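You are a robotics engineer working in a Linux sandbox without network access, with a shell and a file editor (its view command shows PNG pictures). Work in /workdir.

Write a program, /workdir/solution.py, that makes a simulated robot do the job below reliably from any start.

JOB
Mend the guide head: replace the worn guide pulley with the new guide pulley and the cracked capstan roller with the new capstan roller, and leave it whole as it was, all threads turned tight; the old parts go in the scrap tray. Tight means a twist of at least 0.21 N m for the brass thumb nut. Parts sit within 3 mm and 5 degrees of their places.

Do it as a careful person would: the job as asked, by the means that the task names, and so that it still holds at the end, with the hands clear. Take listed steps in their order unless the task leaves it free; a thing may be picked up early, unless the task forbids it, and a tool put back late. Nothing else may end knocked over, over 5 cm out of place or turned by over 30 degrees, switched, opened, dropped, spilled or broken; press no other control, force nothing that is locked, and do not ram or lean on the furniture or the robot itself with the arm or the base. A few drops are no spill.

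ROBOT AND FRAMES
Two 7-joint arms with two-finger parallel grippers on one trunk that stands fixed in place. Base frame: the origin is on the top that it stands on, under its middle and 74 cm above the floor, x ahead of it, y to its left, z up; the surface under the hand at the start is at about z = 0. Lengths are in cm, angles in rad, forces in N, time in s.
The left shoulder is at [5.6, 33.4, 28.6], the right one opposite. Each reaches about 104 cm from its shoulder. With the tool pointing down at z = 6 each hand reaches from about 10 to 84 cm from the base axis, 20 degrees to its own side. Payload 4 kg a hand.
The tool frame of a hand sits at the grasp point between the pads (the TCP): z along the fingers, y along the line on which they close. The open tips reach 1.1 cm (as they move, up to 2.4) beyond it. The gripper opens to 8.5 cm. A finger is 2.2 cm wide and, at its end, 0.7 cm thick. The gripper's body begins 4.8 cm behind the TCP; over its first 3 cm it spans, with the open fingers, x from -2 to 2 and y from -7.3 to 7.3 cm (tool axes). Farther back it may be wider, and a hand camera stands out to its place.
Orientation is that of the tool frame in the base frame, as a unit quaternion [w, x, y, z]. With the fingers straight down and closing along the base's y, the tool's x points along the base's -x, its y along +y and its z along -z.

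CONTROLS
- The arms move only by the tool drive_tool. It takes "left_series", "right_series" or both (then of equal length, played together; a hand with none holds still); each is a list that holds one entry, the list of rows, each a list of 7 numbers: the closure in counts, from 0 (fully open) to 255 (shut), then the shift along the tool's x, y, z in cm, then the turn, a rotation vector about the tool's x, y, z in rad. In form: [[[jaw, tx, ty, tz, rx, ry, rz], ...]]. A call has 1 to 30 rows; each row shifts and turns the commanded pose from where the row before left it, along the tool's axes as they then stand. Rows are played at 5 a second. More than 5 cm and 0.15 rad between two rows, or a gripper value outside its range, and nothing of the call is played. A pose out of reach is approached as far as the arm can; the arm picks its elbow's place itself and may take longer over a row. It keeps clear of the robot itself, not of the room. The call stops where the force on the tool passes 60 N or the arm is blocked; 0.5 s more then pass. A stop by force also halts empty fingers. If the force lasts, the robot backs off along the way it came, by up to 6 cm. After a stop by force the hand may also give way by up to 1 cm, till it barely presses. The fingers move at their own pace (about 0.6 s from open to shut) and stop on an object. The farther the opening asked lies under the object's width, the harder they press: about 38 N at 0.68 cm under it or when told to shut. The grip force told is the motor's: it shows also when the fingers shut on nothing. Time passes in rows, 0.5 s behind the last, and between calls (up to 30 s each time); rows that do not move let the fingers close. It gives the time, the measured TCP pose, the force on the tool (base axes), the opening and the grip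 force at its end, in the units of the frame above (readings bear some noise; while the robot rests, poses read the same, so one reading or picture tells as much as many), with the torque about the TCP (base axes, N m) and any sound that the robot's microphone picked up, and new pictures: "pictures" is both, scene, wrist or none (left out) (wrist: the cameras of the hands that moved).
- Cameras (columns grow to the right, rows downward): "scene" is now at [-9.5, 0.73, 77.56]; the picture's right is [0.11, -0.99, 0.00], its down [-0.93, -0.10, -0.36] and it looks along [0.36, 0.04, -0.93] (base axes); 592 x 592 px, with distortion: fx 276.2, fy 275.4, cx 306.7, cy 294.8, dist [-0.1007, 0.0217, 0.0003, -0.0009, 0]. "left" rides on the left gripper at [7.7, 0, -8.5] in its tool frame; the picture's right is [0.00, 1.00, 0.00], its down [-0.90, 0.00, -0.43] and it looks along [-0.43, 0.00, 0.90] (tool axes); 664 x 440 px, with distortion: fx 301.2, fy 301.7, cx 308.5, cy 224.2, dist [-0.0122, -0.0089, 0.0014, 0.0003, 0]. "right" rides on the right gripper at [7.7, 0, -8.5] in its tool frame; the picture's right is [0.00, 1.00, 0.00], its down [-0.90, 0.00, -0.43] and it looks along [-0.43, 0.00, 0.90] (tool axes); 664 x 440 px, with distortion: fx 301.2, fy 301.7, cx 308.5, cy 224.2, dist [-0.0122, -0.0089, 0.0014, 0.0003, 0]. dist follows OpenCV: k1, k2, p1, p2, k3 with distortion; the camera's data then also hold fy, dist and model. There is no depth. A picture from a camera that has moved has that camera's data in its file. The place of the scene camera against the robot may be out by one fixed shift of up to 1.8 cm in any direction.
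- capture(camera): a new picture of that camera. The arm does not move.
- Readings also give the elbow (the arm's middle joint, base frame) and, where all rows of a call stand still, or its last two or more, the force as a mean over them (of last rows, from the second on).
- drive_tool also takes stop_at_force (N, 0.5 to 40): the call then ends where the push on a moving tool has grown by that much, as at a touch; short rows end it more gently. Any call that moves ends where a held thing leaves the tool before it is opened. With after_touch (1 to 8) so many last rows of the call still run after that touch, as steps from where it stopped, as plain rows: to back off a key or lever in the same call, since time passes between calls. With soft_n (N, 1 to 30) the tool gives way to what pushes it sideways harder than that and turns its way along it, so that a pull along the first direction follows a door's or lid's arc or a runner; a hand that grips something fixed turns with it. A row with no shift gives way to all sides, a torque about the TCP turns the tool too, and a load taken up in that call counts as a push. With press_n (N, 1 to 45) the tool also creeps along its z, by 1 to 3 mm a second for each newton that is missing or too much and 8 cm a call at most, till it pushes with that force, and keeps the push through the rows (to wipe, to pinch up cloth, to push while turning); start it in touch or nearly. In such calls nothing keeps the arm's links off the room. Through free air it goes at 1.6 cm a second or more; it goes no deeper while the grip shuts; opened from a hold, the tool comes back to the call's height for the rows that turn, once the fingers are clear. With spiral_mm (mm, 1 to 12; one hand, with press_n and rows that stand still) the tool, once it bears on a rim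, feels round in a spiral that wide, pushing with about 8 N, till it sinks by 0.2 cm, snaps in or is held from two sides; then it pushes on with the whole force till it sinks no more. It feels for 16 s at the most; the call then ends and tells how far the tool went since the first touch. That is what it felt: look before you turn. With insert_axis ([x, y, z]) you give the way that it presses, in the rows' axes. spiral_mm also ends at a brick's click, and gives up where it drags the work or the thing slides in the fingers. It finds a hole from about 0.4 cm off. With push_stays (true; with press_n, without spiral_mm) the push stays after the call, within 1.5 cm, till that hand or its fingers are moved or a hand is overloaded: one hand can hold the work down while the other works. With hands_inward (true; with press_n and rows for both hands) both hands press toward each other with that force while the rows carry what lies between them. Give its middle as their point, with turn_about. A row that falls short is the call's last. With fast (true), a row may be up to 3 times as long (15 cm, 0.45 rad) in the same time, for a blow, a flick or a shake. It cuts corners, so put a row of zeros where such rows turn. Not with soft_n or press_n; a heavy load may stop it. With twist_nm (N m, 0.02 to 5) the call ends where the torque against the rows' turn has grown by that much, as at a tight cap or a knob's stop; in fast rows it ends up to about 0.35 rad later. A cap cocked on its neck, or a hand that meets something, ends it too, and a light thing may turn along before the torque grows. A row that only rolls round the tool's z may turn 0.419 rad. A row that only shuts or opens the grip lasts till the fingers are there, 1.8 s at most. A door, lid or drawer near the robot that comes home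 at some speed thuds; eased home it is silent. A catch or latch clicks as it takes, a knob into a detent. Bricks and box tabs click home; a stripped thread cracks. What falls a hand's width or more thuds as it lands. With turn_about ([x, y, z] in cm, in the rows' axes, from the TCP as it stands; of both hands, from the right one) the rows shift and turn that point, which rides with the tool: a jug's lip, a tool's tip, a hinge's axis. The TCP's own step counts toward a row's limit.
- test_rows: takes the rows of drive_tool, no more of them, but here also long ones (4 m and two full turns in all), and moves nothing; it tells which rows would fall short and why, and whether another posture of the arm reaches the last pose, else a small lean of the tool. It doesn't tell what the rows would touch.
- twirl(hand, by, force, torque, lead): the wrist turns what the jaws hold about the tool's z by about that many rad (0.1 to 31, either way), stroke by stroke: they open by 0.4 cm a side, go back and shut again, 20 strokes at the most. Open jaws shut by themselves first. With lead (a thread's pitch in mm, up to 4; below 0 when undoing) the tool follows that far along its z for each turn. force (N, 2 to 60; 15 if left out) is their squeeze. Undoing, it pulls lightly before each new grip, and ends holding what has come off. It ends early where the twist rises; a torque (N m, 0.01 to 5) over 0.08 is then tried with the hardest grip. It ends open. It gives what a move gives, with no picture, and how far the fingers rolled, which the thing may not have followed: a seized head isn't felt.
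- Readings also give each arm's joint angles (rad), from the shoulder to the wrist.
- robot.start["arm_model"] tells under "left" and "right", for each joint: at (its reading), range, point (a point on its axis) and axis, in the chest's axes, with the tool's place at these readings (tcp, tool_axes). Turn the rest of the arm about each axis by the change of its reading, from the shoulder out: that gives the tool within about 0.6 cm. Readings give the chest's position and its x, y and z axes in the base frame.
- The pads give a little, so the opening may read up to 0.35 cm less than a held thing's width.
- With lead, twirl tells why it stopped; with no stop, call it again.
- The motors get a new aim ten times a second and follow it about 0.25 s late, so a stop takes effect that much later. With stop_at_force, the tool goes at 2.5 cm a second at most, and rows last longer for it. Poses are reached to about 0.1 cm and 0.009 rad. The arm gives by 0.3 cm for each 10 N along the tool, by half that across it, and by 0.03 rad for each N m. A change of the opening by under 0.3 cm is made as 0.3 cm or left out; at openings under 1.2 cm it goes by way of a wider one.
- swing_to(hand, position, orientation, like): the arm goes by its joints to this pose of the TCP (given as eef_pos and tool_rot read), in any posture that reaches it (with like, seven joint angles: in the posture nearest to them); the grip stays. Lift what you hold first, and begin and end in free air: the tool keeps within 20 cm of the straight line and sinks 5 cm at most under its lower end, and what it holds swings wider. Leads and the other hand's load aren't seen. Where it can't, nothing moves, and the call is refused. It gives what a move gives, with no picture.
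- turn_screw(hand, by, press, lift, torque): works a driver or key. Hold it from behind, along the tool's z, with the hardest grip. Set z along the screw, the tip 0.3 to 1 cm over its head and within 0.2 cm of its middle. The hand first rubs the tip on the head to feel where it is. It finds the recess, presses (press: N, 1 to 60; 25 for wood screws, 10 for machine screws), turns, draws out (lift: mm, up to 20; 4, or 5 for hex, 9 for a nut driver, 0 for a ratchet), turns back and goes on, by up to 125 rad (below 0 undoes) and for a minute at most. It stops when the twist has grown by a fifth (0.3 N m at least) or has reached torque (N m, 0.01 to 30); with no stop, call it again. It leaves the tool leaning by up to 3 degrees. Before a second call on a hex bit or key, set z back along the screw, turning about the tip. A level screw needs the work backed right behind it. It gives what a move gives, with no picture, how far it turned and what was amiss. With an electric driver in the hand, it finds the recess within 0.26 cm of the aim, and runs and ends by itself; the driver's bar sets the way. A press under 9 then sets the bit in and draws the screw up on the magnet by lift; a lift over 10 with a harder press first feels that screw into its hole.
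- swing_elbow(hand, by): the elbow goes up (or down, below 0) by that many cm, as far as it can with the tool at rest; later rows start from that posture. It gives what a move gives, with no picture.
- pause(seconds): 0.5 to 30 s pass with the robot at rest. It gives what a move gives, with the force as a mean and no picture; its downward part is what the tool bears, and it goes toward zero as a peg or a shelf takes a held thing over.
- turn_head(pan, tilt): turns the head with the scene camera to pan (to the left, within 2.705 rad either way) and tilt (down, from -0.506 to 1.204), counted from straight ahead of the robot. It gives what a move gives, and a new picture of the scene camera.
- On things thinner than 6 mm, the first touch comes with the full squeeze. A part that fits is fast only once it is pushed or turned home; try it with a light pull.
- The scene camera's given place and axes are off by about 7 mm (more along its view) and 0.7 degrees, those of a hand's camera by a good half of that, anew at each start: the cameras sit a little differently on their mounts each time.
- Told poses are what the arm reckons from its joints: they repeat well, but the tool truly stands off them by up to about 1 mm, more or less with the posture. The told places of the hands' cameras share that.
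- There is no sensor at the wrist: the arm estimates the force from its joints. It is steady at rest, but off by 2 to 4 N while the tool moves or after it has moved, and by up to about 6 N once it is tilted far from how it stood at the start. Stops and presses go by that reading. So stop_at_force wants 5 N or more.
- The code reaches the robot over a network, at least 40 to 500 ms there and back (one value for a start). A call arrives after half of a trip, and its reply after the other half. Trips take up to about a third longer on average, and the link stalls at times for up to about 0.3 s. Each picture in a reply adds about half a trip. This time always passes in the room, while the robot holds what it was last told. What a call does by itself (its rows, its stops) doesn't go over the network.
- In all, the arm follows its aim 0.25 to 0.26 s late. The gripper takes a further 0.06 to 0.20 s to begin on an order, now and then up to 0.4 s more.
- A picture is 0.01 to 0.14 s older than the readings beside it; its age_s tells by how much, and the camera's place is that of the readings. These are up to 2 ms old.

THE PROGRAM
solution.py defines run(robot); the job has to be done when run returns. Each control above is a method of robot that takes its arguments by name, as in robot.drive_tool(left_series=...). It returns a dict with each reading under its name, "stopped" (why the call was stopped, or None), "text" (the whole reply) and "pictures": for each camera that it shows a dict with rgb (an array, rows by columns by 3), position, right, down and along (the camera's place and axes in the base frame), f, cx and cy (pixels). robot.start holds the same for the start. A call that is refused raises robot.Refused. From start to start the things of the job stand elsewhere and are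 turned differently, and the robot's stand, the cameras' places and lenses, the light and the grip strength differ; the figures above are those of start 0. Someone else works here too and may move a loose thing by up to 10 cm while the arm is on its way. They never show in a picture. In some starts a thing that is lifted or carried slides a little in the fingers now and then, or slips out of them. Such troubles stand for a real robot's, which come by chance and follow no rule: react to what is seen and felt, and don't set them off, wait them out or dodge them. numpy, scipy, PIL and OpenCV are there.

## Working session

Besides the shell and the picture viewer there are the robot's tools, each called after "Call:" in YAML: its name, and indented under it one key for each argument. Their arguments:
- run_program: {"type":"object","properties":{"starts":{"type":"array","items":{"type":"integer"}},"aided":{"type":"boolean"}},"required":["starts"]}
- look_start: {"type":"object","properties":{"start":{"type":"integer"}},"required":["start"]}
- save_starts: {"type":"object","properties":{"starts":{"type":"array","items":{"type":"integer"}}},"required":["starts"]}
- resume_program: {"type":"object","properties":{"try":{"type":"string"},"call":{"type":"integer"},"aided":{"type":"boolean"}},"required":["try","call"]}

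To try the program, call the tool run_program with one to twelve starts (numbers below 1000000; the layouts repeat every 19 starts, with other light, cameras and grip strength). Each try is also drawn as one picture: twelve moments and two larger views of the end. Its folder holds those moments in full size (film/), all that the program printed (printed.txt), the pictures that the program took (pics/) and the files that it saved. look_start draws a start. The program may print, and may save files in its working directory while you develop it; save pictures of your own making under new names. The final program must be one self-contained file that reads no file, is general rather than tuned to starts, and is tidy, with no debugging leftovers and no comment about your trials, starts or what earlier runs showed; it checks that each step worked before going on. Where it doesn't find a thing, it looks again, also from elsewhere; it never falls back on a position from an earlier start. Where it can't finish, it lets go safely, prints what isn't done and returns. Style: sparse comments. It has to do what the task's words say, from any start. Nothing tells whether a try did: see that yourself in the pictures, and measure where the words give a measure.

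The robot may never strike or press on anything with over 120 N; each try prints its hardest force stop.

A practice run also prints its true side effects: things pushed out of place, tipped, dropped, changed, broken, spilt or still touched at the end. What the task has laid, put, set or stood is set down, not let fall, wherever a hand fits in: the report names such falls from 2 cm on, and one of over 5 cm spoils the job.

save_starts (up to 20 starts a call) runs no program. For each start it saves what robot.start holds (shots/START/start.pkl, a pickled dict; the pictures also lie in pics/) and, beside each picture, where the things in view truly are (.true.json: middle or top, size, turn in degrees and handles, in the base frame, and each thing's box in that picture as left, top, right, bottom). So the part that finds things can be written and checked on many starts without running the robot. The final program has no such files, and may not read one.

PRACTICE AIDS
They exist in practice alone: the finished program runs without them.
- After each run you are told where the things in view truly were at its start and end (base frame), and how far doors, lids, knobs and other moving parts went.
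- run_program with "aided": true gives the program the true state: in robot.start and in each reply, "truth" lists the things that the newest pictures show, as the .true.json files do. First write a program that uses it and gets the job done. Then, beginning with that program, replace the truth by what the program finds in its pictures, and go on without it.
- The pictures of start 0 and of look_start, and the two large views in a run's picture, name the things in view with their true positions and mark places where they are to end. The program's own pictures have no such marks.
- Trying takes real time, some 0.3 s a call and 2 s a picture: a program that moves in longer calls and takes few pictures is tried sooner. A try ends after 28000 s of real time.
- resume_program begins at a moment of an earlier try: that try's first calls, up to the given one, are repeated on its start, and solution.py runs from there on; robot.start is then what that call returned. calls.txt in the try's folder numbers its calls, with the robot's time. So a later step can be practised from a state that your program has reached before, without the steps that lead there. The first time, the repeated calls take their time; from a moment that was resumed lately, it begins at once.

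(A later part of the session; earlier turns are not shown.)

```bash
cd /workdir; sed -n 1,460p dev/job.py
```

```text
from hand import *

ROLLER_SEAT, BAR_SEAT, NUT_SEAT = 1.2, 3.6, 4.6
PIN_TOP, STUD_TOP, THREAD_TOP = 4.3, 5.3, 5.2
PLATE_TOP, TRAY_FLOOR = 0.8, 0.4
LEAD = 0.1 / (2 * np.pi)
STROKE = 265 * DEG
TIGHT = 0.28
LEANS = np.array([0, -15, 15, -25, 30, -35, 45, 60]) * DEG

Grip = namedtuple('Grip', 'cost room hand turn lean opening')


class Part:
    """`seat` is its place in the plate's frame, `pos` and `axes` where it lies while it is loose.
    It counts as `fallen` till it has been seen to lie flat."""

    def __init__(self, name, shape, colour, seat, mounted):
        self.name, self.shape, self.colour, self.mounted = name, shape, colour, mounted
        self.seat = np.array(seat, float)
        self.pos, self.axes, self.fallen = None, np.eye(3), False


def box_gap(points, origin, turn, half, radius):
    """Level distance of points from a rounded box, below zero inside."""
    beyond = np.abs((points[..., :2] - origin[:2]) @ turned(up(turn))[:2, :2]) - half
    return np.linalg.norm(np.maximum(beyond, 0), axis=-1) + np.minimum(beyond.max(-1), 0) - radius


def hand_balls(opening):
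    """The gripper as balls in the tool frame: x, y, z, radius."""
    tip, side = tip_reach(opening), opening / 2
    finger = [(0.6, side + 0.4, tip - 0.5, 0.6), (-0.6, side + 0.4, tip - 0.5, 0.6), (0, side + 0.9, tip - 2.5, 1.2),
              (0, side + 1.6, tip - 5, 1.5), (0, side / 2 + 3.4, -6, 2.0)]
    body = [(0, 0, -10, 4.5), (7.7, 0, -9.5, 3.5), (0, 0, -18, 5.0), (0, 0, -28, 5.0)]
    return np.array([(x, sign * y, z, r) for x, y, z, r in finger for sign in (-1, 1)] + body)


def grasp_point(shape, origin, axes, rot):
    """Where the TCP goes to take a part, with the lowest corner of the fingers just over its lowest point."""
    fingers, middle = rot[:, 2], middle_of(shape, origin, axes)
    height = origin[2] - hang_of(shape._replace(half=(0, 0)), axes) \
        + shape.grip * -fingers[2] + 1.1 * np.linalg.norm(fingers[:2])
    return middle - fingers * max((middle[2] - height) / fingers[2], shape.grip - shape.height / 2 - 0.35)


def span_of(shape, axes, rot):
    """The opening at which fingers turned like this stop on a part."""
    return shape.height if abs(rot[:, 1] @ axes[:, 2]) > 0.7 else shape.width


def tilt_of(axes):
    return float(np.arccos(np.clip(axes[2, 2], -1, 1)))


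def resting_leans(shape, axes):
    """For a part with these axes in the tool frame, the leans to set it down with, as (cost, lean), best first.
    It should come to lie flat; failing that, it should at least stand on its edge."""
    if shape is BAR:
        level = np.arctan(axes[2, 0] / axes[0, 0])
        return [(1.2 * abs(level), level)]
    upright, options = np.arctan2(axes[0, 2], -axes[2, 2]), []
    for lean in set(np.clip(wrap(upright + np.arange(-180, 180, 15) * DEG), LEANS.min(), LEANS.max())):
        tilt = tilt_of(tool_axes(0, lean) @ axes) / DEG
        tilt = tilt if shape is NUT else min(tilt, 180 - tilt)
        cost = tilt / 20 if tilt < 32 else 3.5 + abs(tilt - 90) / 10 if abs(tilt - 90) < 13 else 8
        options.append((cost + 1.2 * abs(lean), lean))
    return sorted(options)


class Job:
    def __init__(self, robot):
        self.robot = robot
        self.hands = [Hand(robot, 'right'), Hand(robot, 'left')]
        self.hand = self.worker = self.hands[0]
        self.plate = self.tray = self.table = None
        self.scene_fix = np.zeros(6)
        self.clutter = []
        self.nuts = [Part('brass thumb nut', NUT, 'yellow', (end * STUD_PITCH, 0, NUT_SEAT), True) for end in (1, -1)]
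        self.bar = Part('bridge bar', BAR, 'blue', (0, 0, BAR_SEAT), True)
        self.worn = Part('worn guide pulley', PULLEY, 'yellow', (PIN_PITCH, 0, ROLLER_SEAT), True)
        self.sound = Part('sound guide pulley', PULLEY, 'white', (-PIN_PITCH, 0, ROLLER_SEAT), True)
        self.cracked = Part('cracked capstan roller', CAPSTAN, 'brown', (0, 0, ROLLER_SEAT), True)
        self.pulley = Part('new guide pulley', PULLEY, 'white', self.worn.seat, False)
        self.capstan = Part('new capstan roller', CAPSTAN, 'orange', self.cracked.seat, False)
        self.parts = [*self.nuts, self.bar, self.worn, self.sound, self.cracked, self.pulley, self.capstan]

    # ---- Where things are

    def seat_of(self, part):
        return placed(self.plate, part.seat)

    def pose_of(self, part):
        return (self.seat_of(part), turned(up(self.plate[2]))) if part.mounted else (part.pos, part.axes)

    def others(self, part):
        """The parts other than this one whose places are known."""
        return [other for other in self.parts
                if other not in (part, self.hand.held) and (other.mounted or other.pos is not None)]

    def tray_gap(self, points):
        return box_gap(points, self.tray, self.tray[2], TRAY.half, TRAY.radius)

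    def plate_gap(self, points):
        return box_gap(points, self.plate, self.plate[2], (11.8, 4.5), 0)

    def floor_at(self, point):
        return TRAY_FLOOR if self.tray_gap(point) < 0 else PLATE_TOP if self.plate_gap(point) < 0 else 0.0

    def room_at(self, points):
        """The level distances from all fixed obstacles and from the large ones."""
        corner, cell, room = self.table
        cells = np.clip(np.round((points[..., :2] - corner) / cell).astype(int), 0, room.shape[1] - 1)
        return room[:, cells[..., 0], cells[..., 1]]

    def clearance(self, points, radii, but):
        """The least gap between sets of balls and all that stands on the table."""
        gaps = [(self.plate_gap(points), PLATE_TOP), (np.abs(self.tray_gap(points)) - 0.2, TRAY.height)]
        gaps += [(box_gap(points, spot, 0, (0, 0), 2.6), 2.2) for spot in self.clutter]
        for along, radius, top in ((STUD_PITCH, 0.8, STUD_TOP), (PIN_PITCH, 0.5, PIN_TOP), (0, 0.5, PIN_TOP)):
            gaps += [(box_gap(points, placed(self.plate, (x, 0, 0)), 0, (0, 0), radius), top) for x in {along, -along}]
        for part in self.others(but):
            origin, axes = self.pose_of(part)
            gaps.append((box_gap(points, origin, heading(axes[:, 0]), part.shape.half, part.shape.radius),
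                         origin[2] + part.shape.height))
        least = np.min([np.where(points[..., 2] > top, np.hypot(np.maximum(gap, 0), points[..., 2] - top), gap)
                        for gap, top in gaps], axis=0)
        return np.min(np.minimum(least, self.room_at(points)[0]) - radii, axis=-1)

    # ---- Looking

    def use(self, hand):
        if hand is not self.hand:
            self.hand.park()
            self.hand = hand
        return hand

    def overview(self, pan=0.0, tilt=1.2):
        return View(self.robot.turn_head(pan=pan, tilt=tilt)['pictures']['scene'], self.scene_fix)

    def look_over(self, point, height=LOOK, wrist=None):
        """A hand camera's picture of a point, from as nearly above it as the arm has reach and room."""
        hand, point = self.hand, point[:2]
        if self.table:
            way = np.linspace(self.plate[:2], point, 60)
            point = way[np.argmax(np.append(self.room_at(way[1:])[1] < 11.5, True))]
        radius = hand.radius(point)
        spot = np.append(hand.shoulder + (point - hand.shoulder) * np.clip(radius, 26, 66) / radius, height)
        if wrist is None:
            wrist = np.clip(hand.wrist_for(spot, hand.attitude()[0]), -2.2, 2.2) if 22 < radius < 66 else 0.0
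        lean = 0.0 if radius < 66 else 20 * DEG * np.sign(np.cos(wrist))
        if not hand.held:
            hand.jaw = 0
        hand.travel(spot, hand.yaw_for(spot, wrist), lean)
        return hand.look()

    def survey(self):
        """Finds the guide head, the tray and the new parts, and calibrates the working hand's camera."""
        for hand in self.hands[::-1]:
            hand.park()
        for pan, tilt in ((0.0, 1.2), (0.5, 1.1), (-0.5, 1.1), (0.0, 0.9)):
            scene = self.overview(pan, tilt)
            bars = blue_strips(scene, (30, 0), 45, NUT_SEAT, (14, 26))
            for xy, turn, _ in sorted(bars, key=lambda bar: np.linalg.norm(bar[0] - (25, 0)))[:2]:
                if self.confirm_plate(np.append(xy, turn)):
                    self.scene_fix = np.append(scene.told[1].T @ np.append(self.plate[:2] - xy, 0), np.zeros(3))
                    self.calibrate()
                    return self.map_table(scene.adjust(self.scene_fix))
        raise Trouble('the guide head was not found')

    def confirm_plate(self, guess):
        studs = placed(guess, [nut.seat for nut in self.nuts])
        self.worker = min(self.hands, key=lambda hand: np.sum(np.maximum(np.abs(hand.radius(studs) - 45) - 24, 0)))
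        hand = self.use(self.worker)
        if abs(hand.wrist_for(guess, guess[2])) > np.pi / 2:
            guess[2] += np.pi
        for wrist in (hand.wrist_for(guess, guess[2]), 0.0, 2.0):
            self.plate = seek_plate(self.look_over(guess, 22, wrist), guess, 6)
            if self.plate is not None:
                return True
        hand.park()
        return False

    def end_view(self, end):
        """The two screws of one end of the plate, seen with the hand as it is turned for its work there."""
        self.hand.travel(placed(self.plate, (end * SCREWS[-1, 0] + 2.0, 0, CLOSE)), self.plate[2])
        view = self.hand.look()
        return view, find_screws(view, self.plate, 1.2)

    def calibrate(self):
        hand, sightings, views = self.worker, [], []
        sweep = -np.sign(hand.wrist_for(self.plate, self.plate[2]))
        for wrist, height in ((-2.2, 14), (-2.2, 22), (0.0, 21), (1.1, 16), (2.2, 22)):
            views.append(self.look_over(self.plate, height, sweep * wrist))
            sightings += find_screws(views[-1], self.plate, 1.5)
        for end in (1, -1):
            view, screws = self.end_view(end)
            views.append(view)
            sightings += screws
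        if len(sightings) < 12:
            raise Trouble('too few of the plate\'s screws were seen')
        self.plate, hand.fix, miss = fit_plate(sightings, self.plate, hand.fix, calibrate=True)
        if miss > 0.7:
            raise Trouble('the hand camera could not be calibrated')
        flanks = np.array([(x, y, 2.2) for x in (-0.6, 0, 0.6) for y in (-1.9, 1.9)])
        warmer = 0.0
        for view in views:
            ends = [placed(self.plate, part.seat + flanks) for part in (self.worn, self.sound)]
            if view.adjust(hand.fix).sees(np.vstack(ends)).all():
                warmer += np.median(warmth(view.colours(ends[0]))) - np.median(warmth(view.colours(ends[1])))
        if warmer < 0:
            self.worn.seat, self.sound.seat = self.sound.seat, self.worn.seat
        self.pulley.seat = self.worn.seat

    def map_table(self, scene):
        """Places the tray and the new parts, and keeps all else that isn't bare table as fixed obstacles."""
        views = (self.look_over(self.plate[:2] + offset, 30) for offset in ((0, 22), (0, -22), (-15, 0)))
        if not any(self.seek_tray(view, self.plate, 45) for view in itertools.chain([scene], views)):
            raise Trouble('the scrap tray was not found')
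        cell = 0.5
        image, points = scene.plan(self.plate, 55, 0, cell)
        foot, middle, top = (points + (scene.eye - points) * height / scene.eye[2] for height in (0, 3, 6))
        known = (self.plate_gap(top) < 0) | (self.plate_gap(foot) < 2.5)
        known |= (self.tray_gap(foot) < 2.5) | (self.tray_gap(middle) < 2.5)
        for part in (self.pulley, self.capstan):
            part.pos = next(iter(self.hints(scene, part)), None)
            for level in (foot, middle) if part.pos is not None else ():
                known |= box_gap(level, part.pos, 0, (0, 0), part.shape.radius) < 2.5
        free = bare_table(image, np.linalg.norm(points[..., :2] - self.plate[:2], axis=-1) < 25, known)
        room = [ndimage.distance_transform_edt(~ndimage.binary_opening(~free, np.ones((size, size)))) * cell
                for size in (3, 15)]
        self.table = points[0, 0, :2], cell, np.array(room)

    def seek_tray(self, view, centre, reach):
        """Notes the tray's pose if a picture shows it near a point."""
        image, points = view.plan(centre, reach, 2.5, 0.25)
        guesses = [] if self.tray is None else [(self.tray[:2], self.tray[2], 0)]
        for level in (0.2, 0.32, 0.45):
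            guesses += patches(redness(image) > level, points, (13, 22), (9, 17))
        fits = [fit_outline([view], np.append(xy, 0), turned(up(turn)), TRAY.outline, TRAY.tone, (1, 1, 0, 0, 0, 0.1))
                for xy, turn, _ in guesses]
        self.log('tray', [(fit.origin[:2], round(heading(fit.axes[:, 0]) / DEG), round(fit.agreement, 2), fit.points) for fit in fits])
        fits = [fit for fit in fits if fit.agreement > 0.35 and fit.points > 60]
        if fits:
            best = max(fits, key=lambda fit: fit.agreement - 0.02 * np.linalg.norm(fit.origin[:2] - centre[:2]))
            self.tray = np.append(best.origin[:2], heading(best.axes[:, 0]))
        return bool(fits)

    def hints(self, view, part):
        """Where a picture shows something like a part, likeliest first."""
        shape = part.shape
        if shape is BAR:
            strips = blue_strips(view, self.plate, 48, 1.0, (8, 28))
            strips.sort(key=lambda strip: abs(strip[2] - 23) + 0.3 * np.linalg.norm(strip[0] - self.plate[:2]))
            return [np.append(strip[0], 0) for strip in strips[:4]]
        image, points = view.plan(self.plate, 55, shape.height, 0.3)
        lit = np.maximum(grey(image), 0.85)
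        tone = np.minimum(lit, 1.2) - warmth(image) if part.colour == 'white' else np.minimum(brassiness(image), 0.4)
        radii, levels = ((1.4, 2.6), (1, 0)) if shape is NUT else ((1.1, shape.radius, shape.radius + 1.3), (None, 1, 0))
        found = []
        for point, score in peaks(view, likeness(tone, radii, levels, 0.3), points, 0.35, 60):
            colour = colour_name(view.colours(point + ring(0.5 if shape is NUT else 1.7, 0)[0]))
            around = np.log(view.colours(point + ring(shape.radius + 2.0, 0)[0]) + 0.05)
            on_table = np.mean((np.ptp(around, axis=1) < 0.1) & (grey(around) < 0.17))
            if colour == part.colour and not self.belongs_to_other(view, point, part, 2.0):
                found.append((score + on_table - 0.004 * np.linalg.norm(point[:2] - self.plate[:2]), point))
        return [np.append(point[:2], 0) for _, point in sorted(found, key=lambda entry: -entry[0])[:4]]

    def belongs_to_other(self, view, point, part, within):
        """Tells whether a known part of the same colour lies on the line of sight to a point."""
        way = (point - view.eye) / np.linalg.norm(point - view.eye)
        return any(np.linalg.norm(np.cross(middle_of(other.shape, *self.pose_of(other)) - view.eye, way)) < within
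                   for other in self.others(part) if other.colour == part.colour)

    def spot(self, view, part, centre, reach):
        """Looks for a part that lies flat near a point, and notes its pose if it is there."""
        shape, found = part.shape, []
        last = [] if part.pos is None else [(part.pos.copy(), part.axes, part.colour)]
        for origin, axes, colour in sight(view, shape, centre, reach, self.floor_at(centre)) + last:
            expected = part.pos is not None and np.linalg.norm(origin[:2] - part.pos[:2]) < 1.0
            if not (colour == part.colour or expected) or self.belongs_to_other(view, origin + up(shape.height), part, 1.5):
                continue
            ray = view.eye - origin - up(shape.height)
            origin += ray * (self.floor_at(origin) - origin[2]) / ray[2]
            if axes[:, 0] @ part.axes[:, 0] < 0:
                axes = axes * [-1, -1, 1]
            fit = fit_outline([view], origin, axes, shape.outline, shape.tone, (0.6, 0.6, 0, 0, 0, 0.05 * (shape is BAR)))
            if fit.agreement > 0.55:
                found.append(fit)
        if found:
            best = max(found, key=lambda fit: fit.agreement - 0.02 * np.linalg.norm(fit.origin[:2] - centre[:2]))
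            part.pos, part.axes = best.origin, best.axes
        return bool(found)

    def study(self, part, point, reach):
        """Looks from three sides for a part that may lie anyhow near a point, and notes its pose if it is there."""
        shape, facing = part.shape, turned(up(self.hand.attitude()[0]))
        views = [self.look_over(point + facing @ offset, 30 if shape is BAR else 16)
                 for offset in ((-3, 8, 0), (-3, -8, 0), (0 if shape is BAR else 6, 0, 0))]
        taken = np.array([middle_of(other.shape, *self.pose_of(other)) for other in self.others(part)])
        if shape is BAR:
            poses = bar_poses(views, point)
        else:
            heaped = min(self.plate_gap(point), self.tray_gap(point)) < reach + 1
            poses = disc_poses(views, shape, point, reach, np.arange(0, 5.3 if heaped else 1.1, 0.75), taken)
        spread = (0.5, 0.5, 0.5, 0.3, 0.3, 0.1 * (shape is BAR))
        fits = [fit_outline(views, origin, axes, shape.body, shape.tone, spread, axes, (5, 3, 2))
                for origin, axes in poses[:12]]
        fits = [fit for fit in fits if fit.agreement > 0.5 and fit.points > 100 and self.has_colour(views, part, fit)
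                and np.linalg.norm(taken - middle_of(shape, fit.origin, fit.axes), axis=1).min() > 1.4]
        if not fits:
            return False
        origin, axes, _, _ = max(fits, key=lambda fit: (fit.agreement - 0.35) * fit.points)
        if shape is not NUT and axes[2, 2] < 0:
            origin, axes = origin + axes[:, 2] * shape.height, axes * [1, -1, -1]
        gap = origin[2] - hang_of(shape, axes) - self.floor_at(origin)
        tilted = (abs(axes[2, 0]) > 0.03 or tilt_of(axes) > 20 * DEG) if shape is BAR else tilt_of(axes) > 8 * DEG
        part.fallen = tilted or gap > 0.4
        part.pos, part.axes = origin - up(gap if gap < 0.4 else 0), axes
        if not part.fallen:
            part.pos[2], part.axes = self.floor_at(origin), turned(up(heading(axes[:, 0])))
        return True

    def has_colour(self, views, part, fit):
        inside = fit.origin + ring(0.7 * part.shape.radius, part.shape.height * 0.6)[0] @ fit.axes.T
        colour = colour_name(np.vstack([view.colours(inside) for view in views]))
        return part is self.bar or colour == part.colour or {colour, part.colour} == {'yellow', 'brown'}

    def find(self, part):
        """Looks where a loose part was last seen, then where the head camera suggests, then all over."""
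        def places():
            if part.pos is not None:
                yield part.pos, 26 if part.fallen else LOOK
            self.hand.park()
            for point in self.hints(self.overview(), part)[:3]:
                yield point, LOOK
            for x, y in ((-12, 0), (-12, 20), (5, 20), (5, 0), (5, -22), (-12, -22)):
                yield self.plate + (x, y, 0), 28

        studied = []
        for point, height in places():
            try:
                self.use(self.worker if self.worker.radius(point) < 75 else min(self.hands, key=lambda h: h.radius(point)))
                view = self.look_over(point, height)
                if not part.fallen and self.spot(view, part, point, 14):
                    return
                suspects = [(hint, 3) for hint in self.hints(view, part)[:2]] + [(point, 6)] * (point is part.pos)
                for suspect, reach in sorted(suspects, key=lambda entry: self.room_at(entry[0])[1] == 0):
                    if reach > 3 or all(np.linalg.norm(suspect - before) > 2 for before in studied):
                        studied.append(suspect)
                        if self.study(part, suspect, reach):
                            return
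            except Trouble:
                self.hand.rise(LOOK)
        raise Trouble('it was not found')

    def measure_plate(self, part):
        """Takes the plate's pose anew from the screws nearest to a part's seat."""
        ends = (1, -1) if abs(part.seat[0]) < 1 else (np.sign(part.seat[0]),)
        for height in (22, 26, None):
            seen = [self.end_view(end)[1] for end in ends]
            if min(map(len, seen)) >= 2:
                pose, _, miss = fit_plate(sum(seen, []), self.plate, self.hand.fix)
                if miss < 1.0:
                    self.plate = pose
                    return
            if height:
                pose = seek_plate(self.look_over(self.plate, height), self.plate, 12)
                self.plate = self.plate if pose is None else pose
        raise Trouble('the plate could not be measured')

    def inspect(self):
        """Measures how the held part sits in the fingers; its depth is kept unless it has clearly slid."""
        hand = self.hand
        view, shape = hand.look(), hand.held.shape
        offset, axes = hand.hold

        def fit(slide, depth):
            return fit_outline([view], hand.pos + hand.rot @ (offset + slide), hand.rot @ axes, shape.outline,
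                               shape.tone, (0.4, 0.06, depth, 0.02, 0.1, 0.02 * (shape is BAR)), hand.rot)

        best = fit(0, 0.25)
        for slide in ((0.5, 0, 0), (-0.5, 0, 0), (0, 0, 0.6), (1, 0, 0), (-1, 0, 0), (0, 0, 1.2)):
            if best.agreement < 0.85:
                best = max(best._replace(points=1), fit(slide, 0.25)._replace(points=0),
                           key=lambda fit: fit.agreement + 0.03 * fit.points)
        slide = hand.rot.T @ (best.origin - hand.pos) - offset
        if abs(slide[2]) < 0.15 and shape is not BAR:
            best = fit(slide * [1, 1, 0], 0)
        if best.agreement > 0.5:
            hand.hold = hand.rot.T @ (best.origin - hand.pos), hand.rot.T @ best.axes
        return best.agreement > 0.5

    def check_seated(self, part):
        hand, shape = self.use(self.worker), part.shape
        hand.jaw = 0
        self.measure_plate(part)
        seat = self.seat_of(part)
        hand.travel(np.append(seat[:2], CLOSE + 2), self.plate[2])
        fit = fit_outline([hand.look()], seat, turned(up(self.plate[2])), shape.outline, shape.tone,
                          (0.15, 0.15, 0.25, 0, 0, 0.02 * (shape is BAR)))
        self.log('  seat error', fit.origin - seat)
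        return fit.agreement > 0.5 and np.abs(fit.origin - seat).max() < 0.35

    # ---- Taking and setting down

    def grip(self, part, origin, axes):
        hand, shape = self.hand, part.shape
        hand.set_jaws(SHUT)
        if abs(hand.width - span_of(shape, axes, hand.rot)) > 0.3:
            raise Trouble('the fingers did not close on it')
        offset = hand.rot.T @ (origin - hand.pos)
        offset[1] -= hand.rot[:, 1] @ (middle_of(shape, origin, axes) - hand.pos)
        hand.held, hand.hold, hand.span = part, (offset, hand.rot.T @ axes), hand.width

    def release(self):
        hand, part = self.hand, self.hand.held
        offset, axes = hand.hold
        part.pos = hand.pos + hand.rot @ offset
        part.axes = turned(up(heading(hand.rot @ axes[:, 0])))
        hand.held = None
        hand.set_jaws(jaw_for(part.shape.width + 1.2))
        hand.rise()

    def bearing_of(self, part):
        """The yaw that grips of a loose part are counted from, and the turns from it that take it squarely."""
        if part is self.bar:
            return heading(part.axes[:, 0]), (0, 180)
        if abs(part.axes[2, 2]) > np.cos(12 * DEG):
            return self.plate[2], range(-180, 180, 15)
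        return heading(part.axes[:, 2]), (0, 180, 90, -90) if abs(part.axes[2, 2]) < 0.25 else (0, 180)

    def grips(self, part):
        """The ways to take a loose part, best first: with room round the fingers, and fit to lay it flat."""
        shape, options = part.shape, []
        bearing, turns = self.bearing_of(part)
        for lean, turn in itertools.product(LEANS, turns):
            yaw = bearing + turn * DEG
            rot = tool_axes(yaw, lean)
            point = grasp_point(shape, part.pos, part.axes, rot)
            effort = 1.6 * abs(lean) + 0.002 * abs(turn) + resting_leans(shape, rot.T @ part.axes)[0][0]
            for hand, slack in itertools.product(self.hands, (2.0, 1.0)):
                if 24.3 < hand.radius(point - 31 * rot[:, 2]) < 70 and abs(hand.wrist_for(point, yaw)) < 2.7:
                    opening = span_of(shape, part.axes, rot) + slack
                    balls = hand_balls(opening)
                    room = self.clearance(point + balls[:, :3] @ rot.T, balls[:, 3], part)
                    cost = effort + 2.5 * (hand is not self.worker) + 1.5 * (2 - slack) \
                        + 8 * max(0.2 - room, 0) + 2 * max(1.0 - room, 0) + 0.2 * max(2.5 - room, 0)
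                    options.append(Grip(cost, room, hand, turn * DEG, lean, opening))
        return sorted(options, key=lambda grip: grip.cost)

    def grasp_pose(self, part, grip):
        yaw = self.bearing_of(part)[0] + grip.turn
        rot = tool_axes(yaw, grip.lean)
        return grasp_point(part.shape, part.pos, part.axes, rot), rot, yaw

    def choose_grip(self, part):
        """The best of the grips that an arm can follow all the way down."""
        for grip in self.grips(part)[:40]:
            point, _, yaw = self.grasp_pose(part, grip)
```

```bash
cd /workdir; sed -n 460,900p dev/job.py
```

```text
            point, _, yaw = self.grasp_pose(part, grip)
            if grip.hand.reaches(grip.hand.route(point, yaw, grip.lean, CLOSE)):
                if grip.hand is self.hand or self.use(grip.hand).reaches(grip.hand.route(point, yaw, grip.lean, CLOSE)):
                    return grip
        raise Trouble('no hand reaches it')

    def grasp(self, part, grip):
        """Goes down on a loose part, following it with the camera, and lifts it."""
        hand, shape = self.use(grip.hand), part.shape
        hand.jaw = jaw_for(grip.opening)

        def look_again(allowed):
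            before = part.pos
            if not part.fallen and (not self.spot(hand.look(), part, before, 3)
                                    or np.linalg.norm(part.pos - before) > allowed):
                raise Trouble('it has been moved')
            return self.grasp_pose(part, grip)

        point, rot, yaw = self.grasp_pose(part, grip)
        hand.travel(point + up(7), yaw, grip.lean, CLOSE)
        point, rot, yaw = look_again(1.5)
        hand.shift(point + up(5 if part.fallen else shape.height + 0.8), rot)
        point, rot, yaw = look_again(0.5)
        hand.trim()
        if hand.feel(point, 0.4, 8) and hand.feel(point, 0.3, 8):
            if not part.fallen or hand.pos[2] > point[2] + 1.0:
                raise Trouble('the fingers met something on the way down')
            hand.shift(hand.pos + up(0.2))
        look_again(0.4)
        self.grip(part, part.pos, part.axes)
        if part.fallen and hand.feel(hand.aim + up(3), 0.4, 12):
            self.release()
            raise Trouble('it is wedged')
        hand.rise()

    def pick_up(self, part):
        """Takes a loose part the right way up; one that lies otherwise is first laid flat."""
        for _ in range(5):
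            self.find(part)
            if part.shape is not NUT and np.linalg.norm(part.pos - self.seat_of(part)) < 0.4 and self.check_seated(part):
                part.mounted, part.fallen = True, False
                raise Trouble('it has slid down onto its seat')
            self.grasp(part, self.choose_grip(part))
            if not part.fallen:
                return
            self.put_aside()
        raise Trouble('it could not be laid flat')

    def lift_off(self, part, lean=0.0):
        """Takes a roller or the bar off the guide head."""
        hand = self.use(self.worker)
        hand.jaw = jaw_for(part.shape.width + 1.8)
        self.measure_plate(part)
        seat, axes = self.pose_of(part)
        point = grasp_point(part.shape, seat, axes, tool_axes(self.plate[2], lean))
        self.descend_to(point, self.plate[2], lean, part.shape.height + 0.8)
        self.grip(part, seat, axes)
        top = hand.aim + up((STUD_TOP if part is self.bar else PIN_TOP) - seat[2] + 0.4)
        part.mounted = False
        if hand.feel(top, 0.4, 10) and hand.feel(top, 0.3, 12):
            hand.feel(point)
            self.release()
            part.mounted = True
            raise Trouble('it does not come off')
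        hand.rise()

    def descend_to(self, point, yaw, lean, clear):
        hand = self.hand
        hand.travel(point + up(clear + 0.8), yaw, lean)
        hand.shift(point + up(clear), tool_axes(yaw, lean))
        hand.trim()
        if hand.feel(point, 0.4, 8) and hand.feel(point, 0.3, 8):
            raise Trouble('the fingers met something on the way down')

    def free_spots(self, part, near, leans):
        """Places on the table for a part, as (spot, yaw, lean), best first."""
        shape, hand, options = part.shape, self.hand, []
        spots = grid(self.plate, 33, 0, 1.5).reshape(-1, 3)
        spots = spots[(np.abs(self.worker.radius(spots) - 47) < 17) & (self.tray_gap(spots) > 0) & (spots[:, 0] > 9)
                      & np.all([arm.radius(spots) > 20 for arm in self.hands], axis=0)]
        body = [(x, 0, shape.grip - 0.5, shape.radius) for x in np.linspace(-1, 1, 9) * shape.half[0]]
        balls, points = np.vstack([hand_balls(shape.width + 2), body]), spots + up(shape.grip)
        for (effort, lean), turn in itertools.product(leans, range(-180, 180, 30)):
            yaw = self.plate[2] + turn * DEG
            rot = tool_axes(yaw, lean)
            room = self.clearance(points[:, None] + balls[:, :3] @ rot.T, balls[:, 3], part)
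            cost = effort + 0.04 * np.linalg.norm(spots[:, :2] - near[:2], axis=1) + 0.005 * abs(turn) \
                + 2 * np.maximum(1.5 - room, 0) + 0.4 * np.maximum(4 - room, 0)
            cost += 10 * (np.abs(hand.radius(points - 31 * rot[:, 2]) - 46) > 20)
            cost += [10 * (abs(hand.wrist_for(spot, yaw)) > 2.4) for spot in spots]
            options.append((cost.min(), spots[np.argmin(cost)], yaw, lean))
        return [option[1:] for option in sorted(options, key=lambda option: option[0])]

    def check_room(self, part):
        """Looks that the best place for a part is empty still, and notes what lies there if it isn't."""
        for _ in range(4):
            spot, yaw, _ = self.free_spots(part, self.seat_of(part), [(0, 0)])[0]
            image, points = self.look_over(spot, LOOK + 2, self.hand.wrist_for(spot, yaw)).plan(spot, 14, 0, 0.4)
            inside = box_gap(points, spot, yaw, part.shape.half, part.shape.radius) < 1.0
            taken = inside & ~bare_table(image, inside)
            if taken.sum() < 12:
                break
            self.clutter.append(points[taken].mean(0)[:2])

    def put_aside(self):
        hand, part = self.hand, self.hand.held
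        for spot, yaw, lean in self.free_spots(part, hand.pos, resting_leans(part.shape, hand.hold[1])[:3])[:20]:
            if hand.reaches(hand.route(spot - tool_axes(yaw, lean) @ hand.hold[0], yaw, lean)):
                return self.set_down(spot, yaw, lean)
        raise Trouble('there is no place for it within reach')

    def set_down(self, spot, yaw, lean):
        """Lowers the held part till it rests at a spot, lets go, and looks that it lies there."""
        hand, part, shape = self.hand, self.hand.held, self.hand.held.shape
        rot, height = tool_axes(yaw, lean), CARRY + (3 if part.fallen else 0)
        hand.travel(np.append((spot - rot @ hand.hold[0])[:2], height), yaw, lean, height)
        if not part.fallen:
            self.inspect()
        elif part is self.bar and hand.span < 1.5:
            rot = rot @ turned([38 * DEG, 0, 0])
            hand.shift(hand.aim, rot)
        offset, axes = hand.hold
        rest = spot - rot @ offset + up(hang_of(shape, rot @ axes))
        rest[2] = max(rest[2], spot[2] + tip_reach(hand.span) * np.cos(lean) + 1.1 * abs(np.sin(lean)))
        hand.trim()
        if hand.feel(rest + up(1.0), 0.5, 8) and hand.feel(rest + up(1.0), 0.2) and hand.pos[2] > rest[2] + 1.4:
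            self.clutter.append(spot[:2])
            raise Trouble('something lies where it was to go')
        hand.feel(rest - up(0.6 if part.fallen else 0.2))
        self.release()
        part.pos[2] = spot[2]
        hand.jaw = 0
        hand.rise(CLOSE + (6 if part is self.bar else 1))
        part.fallen = part.fallen or not self.spot(hand.look(), part, part.pos, 3)

    def take(self, part, lean=0.0):
        if self.hand.held is part:
            return
        if not part.mounted:
            self.pick_up(part)
        elif part.shape is NUT:
            self.unscrew(part)
        else:
            self.lift_off(part, lean)

    def can_work(self):
        hand = self.hand
        return hand is self.worker and not (hand.held and (hand.held.fallen or abs(hand.attitude()[1]) > 10 * DEG))

    def bring_over(self, part, height, yaw):
        """Brings a part, held squarely and level, to just over a height on its seat's axis.
        Gives the TCP's height over its foot."""
        if self.hand.held and not self.can_work():
            self.put_aside()
        hand, shape = self.use(self.worker), part.shape
        self.measure_plate(part)
        for attempt in range(4):
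            self.take(part)
            if self.can_work():
                hand.travel(np.append(self.seat_of(part)[:2], CARRY + 0.5), yaw)
                seen = self.inspect()
                offset, axes = hand.hold
                rot = tool_axes(yaw)
                rot = turned(np.cross(rot @ axes[:, 2], up(1))) @ rot
                if (seen or attempt) and abs(offset[0]) < (0.7 if shape is NUT else 1.0) \
                        and abs(offset[2] - shape.grip) < 0.6 and tilt_of(tool_axes(yaw) @ axes) < 9 * DEG:
                    break
            self.put_aside()
        else:
            raise Trouble('it does not sit squarely in the fingers')
        if shape is BAR:
            rot = turned(up(wrap(2 * (self.plate[2] - heading(rot @ axes[:, 0]))) / 2)) @ rot
        point = np.append(self.seat_of(part)[:2], height) - rot @ offset
        for above in (1.8, 1.2, 0.8, 0.4):
            hand.shift(point + up(above), rot)
        return point[2] - height

    # ---- The thumb nuts

    def rewind(self, point, stroke):
        """Opens the jaws round a nut and rolls the wrist back for the next stroke."""
        hand = self.hand
        hand.held = None
        hand.jaw = jaw_for(NUT.width + 1.1)
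        if hand.drive(hand.still() + hand.roll(-stroke / 2 - hand.sense * hand.wrist)):
            raise Trouble('the wrist was stopped')
        hand.trim(0.7)
        hand.follow(hand.line(point, tool_axes(hand.attitude()[0])))

    def is_caught(self):
        """A light pull on the held nut: tells whether the thread holds it."""
        hand = self.hand
        hand.drive(hand.still(3))
        start, before = hand.aim.copy(), hand.force[2]
        caught = hand.feel(start + up(0.6), 0.1)
        hand.drive(hand.still(3))
        self.log('pull', caught, hand.force[2] - before, hand.pos[2] - start[2])
        caught = caught or hand.force[2] - before < -5
        if caught:
            hand.follow(hand.line(np.append(hand.aim[:2], start[2])))
        return caught

    def unscrew(self, nut):
        hand = self.use(self.worker)
        hand.jaw = jaw_for(NUT.width + 1.8)
        self.measure_plate(nut)
        seat = self.seat_of(nut)
        self.descend_to(seat + up(NUT.grip), hand.yaw_for(seat, -hand.sense * STROKE / 2), 0.0, 2.3)
        turned_by = 0.0
        for _ in range(14):
            hand.jaw = SHUT
            if hand.drive(hand.still() + hand.roll(STROKE, STROKE * LEAD)) or abs(hand.width - NUT.width) > 0.3:
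                if hand.width < NUT.width - 1.3:
                    nut.mounted, nut.fallen, nut.pos = False, True, seat
                raise Trouble('the fingers lost the nut')
            turned_by += STROKE
            self.log('undo', turned_by / 2 / np.pi, hand.pos - seat, hand.width, hand.force, hand.wrist)
            if turned_by * LEAD > THREAD_TOP - NUT_SEAT + 0.04:
                hand.held, hand.hold, hand.span = nut, (up(NUT.grip), hand.rot.T), hand.width
                nut.mounted = False
                if not self.is_caught():
                    return hand.rise()
                nut.mounted = True
            self.rewind(seat + up(NUT.grip + min(turned_by * LEAD, THREAD_TOP - NUT_SEAT)), STROKE)
        raise Trouble('it does not come off its stud')

    def start_thread(self, nut):
        """Sets the nut on its stud and turns it, pressing lightly, till the thread holds it."""
        hand = self.worker
        height = self.bring_over(nut, STUD_TOP, hand.yaw_for(self.seat_of(nut), hand.sense * STROKE / 2))
        seat = self.seat_of(nut)
        touched = hand.feel(np.append(hand.aim[:2], THREAD_TOP + height - 0.5), 0.12)
        self.log('touch', touched, hand.pos[2] - height, hand.pos + hand.rot @ hand.hold[0] - seat, hand.force)
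        if not touched:
            raise Trouble('it did not meet its stud')
        hand.follow(hand.line(hand.aim - up(0.17)))
        self.log('press', hand.pos[2] - height, hand.force)
        hand.follow(hand.orbit(-STROKE, hand.aim + hand.aim_rot @ hand.hold[0], -STROKE * LEAD))
        self.log('first', hand.pos[2] - height, hand.pos + hand.rot @ hand.hold[0] - seat, hand.force, hand.reply['right_elbow'])
        hand.shift(hand.pos + up(0.1))
        if not self.is_caught():
            raise Trouble('the thread did not catch')
        hand.held, nut.mounted = None, True

    def regrip(self, nut, stroke):
        self.rewind(self.seat_of(nut) + up(NUT.grip + 0.1), -stroke)
        self.hand.set_jaws(SHUT)
        if abs(self.hand.width - NUT.width) > 0.3:
            raise Trouble('the fingers lost the nut')

    def spin_down(self, nut):
        for _ in range(int((THREAD_TOP - NUT_SEAT) / (STROKE * LEAD)) - 1):
            self.regrip(nut, STROKE)
            if self.hand.drive(self.hand.roll(-STROKE, -STROKE * LEAD)):
                raise Trouble('the wrist was stopped')
            self.log('spin', self.hand.pos - self.seat_of(nut), self.hand.force, self.hand.reply['right_elbow'], self.hand.reply['right_grip_force'])

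    def tighten(self, nut):
        """Turns on till the twist keeps rising at once. The pads' slip keeps the thread from harm."""
        hand, firm = self.hand, []
        for _ in range(12):
            self.regrip(nut, 90 * DEG)
            yaw = hand.attitude()[0]
            firm.append(bool(hand.drive(hand.roll(-25 * DEG, per_row=0.1), twist_nm=TIGHT)))
            self.log('test', wrap(yaw - hand.attitude()[0]) / DEG, hand.pos - self.seat_of(nut), hand.force, firm[-1], hand.reply['right_elbow'])
            hand.drive(hand.roll(-70 * DEG, per_row=0.2))
            if len(firm) > 3 and sum(firm[-4:]) >= 3:
                hand.set_jaws(jaw_for(NUT.width + 1.4))
                return hand.rise()
        raise Trouble('it does not come tight')

    # ---- The steps of the job

    def set_aside(self, part):
        if part.mounted:
            self.use(self.worker)
            self.check_room(part)
        elif not self.hand.held:
            self.find(part)
            ends = part.pos + np.outer((-1, 0, 1), part.axes[:, 0]) * part.shape.half[0]
            if not part.fallen and min(*self.plate_gap(ends), *self.tray_gap(ends)) > part.shape.radius + 1:
                return
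        self.take(part)
        self.put_aside()
        if part.fallen:
            raise Trouble('it is not seen where it was put')

    def plan_scrap(self, part):
        """A free place in the tray, with the yaw and the least lean that reach it."""
        hand = self.hand
        spots = placed(self.tray, [(x, y, TRAY_FLOOR) for x in (-2.7, 2.7) for y in (-2.2, 2.2)])
        others = [other.pos for other in self.others(part) if not other.mounted and self.tray_gap(other.pos) < 0]
        spot = max(spots, key=lambda spot: min((np.linalg.norm(spot - pos) for pos in others), default=-hand.radius(spot)))
        yaw = min((self.tray[2] + turn for turn in (-np.pi / 2, np.pi / 2)), key=lambda yaw: abs(hand.wrist_for(spot, yaw)))
        for lean in np.array([0, 12, -12, 22, -22, 30, -30]) * DEG:
            rot = tool_axes(yaw, lean)
            point = grasp_point(part.shape, spot, np.eye(3), rot)
            if 26 < hand.radius(point - 31 * rot[:, 2]) < 69 and hand.reaches(hand.route(point, yaw, lean)):
                return spot, yaw, lean
        raise Trouble('the tray is out of reach')

    def locate_tray(self):
        if not any(self.seek_tray(self.look_over(self.tray, height), self.tray, 24) for height in (LOOK + 2, 30)):
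            raise Trouble('the scrap tray was not found')

    def in_tray(self, part):
        middle = middle_of(part.shape, part.pos, part.axes)
        return self.tray_gap(middle) < -1.0 and middle[2] < TRAY.height + 1

    def scrap(self, part):
        if not self.hand.held:
            self.use(self.worker)
        self.locate_tray()
        if not part.mounted and not self.hand.held:
            self.find(part)
            if self.in_tray(part) and (part.fallen or max((grip.room for grip in self.grips(part)), default=0) < 0.4):
                return
        self.take(part, self.plan_scrap(part)[2] if part.mounted else 0.0)
        self.set_down(*self.plan_scrap(part))
        if part.fallen:
            self.find(part)
        self.locate_tray()
        if not self.in_tray(part):
            raise Trouble('it does not lie in the tray')

    def mount(self, part):
        """Slides a roller onto its pin, or the bar onto the studs."""
        if part.mounted:
            return
        mouth = STUD_TOP if part is self.bar else PIN_TOP
        height = self.bring_over(part, mouth, self.plate[2])
        hand, seat = self.hand, self.seat_of(part)
        self.log('hover', hand.pos + hand.rot @ hand.hold[0] - seat)

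        def push(force):
            hand.feel(np.append(hand.aim[:2], seat[2] + height - 0.5), force=force)
            self.log('push', hand.pos[2] - height - seat[2], hand.force, hand.reply['stopped'])
            return hand.pos[2] - height - seat[2]

        left = push(6)
        if left > mouth - seat[2] - 0.4 and part is not self.bar:
            hand.drive(hand.still(3), press_n=8, spiral_mm=4)
            left = hand.pos[2] - height - seat[2]
        if 0.25 < left < mouth - seat[2] - 0.4:
            push(12)
        self.inspect()
        offset, axes = hand.hold
        self.log('seated', hand.pos + hand.rot @ offset - seat, tilt_of(hand.rot @ axes) / DEG)
        if abs((hand.pos + hand.rot @ offset)[2] - seat[2]) > 0.35 \
                or tilt_of(hand.rot @ axes) > (2 if part is self.bar else 5) * DEG:
            raise Trouble('it did not go home')
        self.release()
        part.mounted = self.check_seated(part)
        part.fallen = not part.mounted
        if part.fallen:
            raise Trouble('it is not seen on its seat')

    def screw_on(self, nut):
        if not (nut.mounted and self.check_seated(nut)):
            self.start_thread(nut)
            self.spin_down(nut)
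        self.tighten(nut)
        if not self.check_seated(nut):
            raise Trouble('it is not seen on its seat')

    def verify(self):
        self.use(self.worker)
        self.locate_tray()
        for part in (self.worn, self.cracked):
            self.find(part)
            if not self.in_tray(part):
                self.scrap(part)
        if not self.check_seated(self.bar):
            raise Trouble('the guide head does not look whole')

    def recover(self):
        """Brings the hand up, with its part if it still has it."""
        hand, part = self.hand, self.hand.held
        if part and hand.width < hand.span - 0.6:
            part.pos, part.fallen, hand.held = np.append(hand.pos[:2], 0), True, None
        if not hand.held:
            hand.set_jaws(min(hand.jaw, jaw_for(hand.width + 1.2)))
        hand.rise()

    def persist(self, step, *parts, tries=8):
        for attempt in range(tries):
            try:
                if attempt:
                    self.recover()
                return step(*parts)
            except (Trouble, self.robot.Refused) as trouble:
                print(f'{step.__name__} {" ".join(part.name for part in parts)}: {trouble}')
        raise Trouble('it kept going wrong')

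    def log(self, *what):
        pass

    def steps(self):
        return [('find the guide head, the tray and the new parts', self.survey),
                *[('take off a thumb nut', self.set_aside, nut) for nut in self.nuts],
                ('take off the bridge bar', self.set_aside, self.bar),
                ('scrap the worn guide pulley', self.scrap, self.worn),
                ('fit the new guide pulley', self.mount, self.pulley),
                ('scrap the cracked capstan roller', self.scrap, self.cracked),
                ('fit the new capstan roller', self.mount, self.capstan),
                ('refit the bridge bar', self.mount, self.bar),
                *[('screw a thumb nut tight', self.screw_on, nut) for nut in self.nuts],
                ('check the finished work', self.verify)]

    def withdraw(self):
        self.recover()
        if self.hand.held:
            self.put_aside()
        self.hand.park()

    def run(self):
        todo = self.steps()
        try:
            while todo:
                self.log('STEP', todo[0][0])
                self.persist(*todo[0][1:])
                todo.pop(0)
        except Trouble:
            print('Not done: ' + '; '.join(step[0] for step in todo))
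        try:
            self.persist(self.withdraw, tries=3)
        except Trouble:
            print('The hand could not be withdrawn.')
        if not todo:
            print('The guide head is mended.')


def run(robot):
    Job(robot).run()
```

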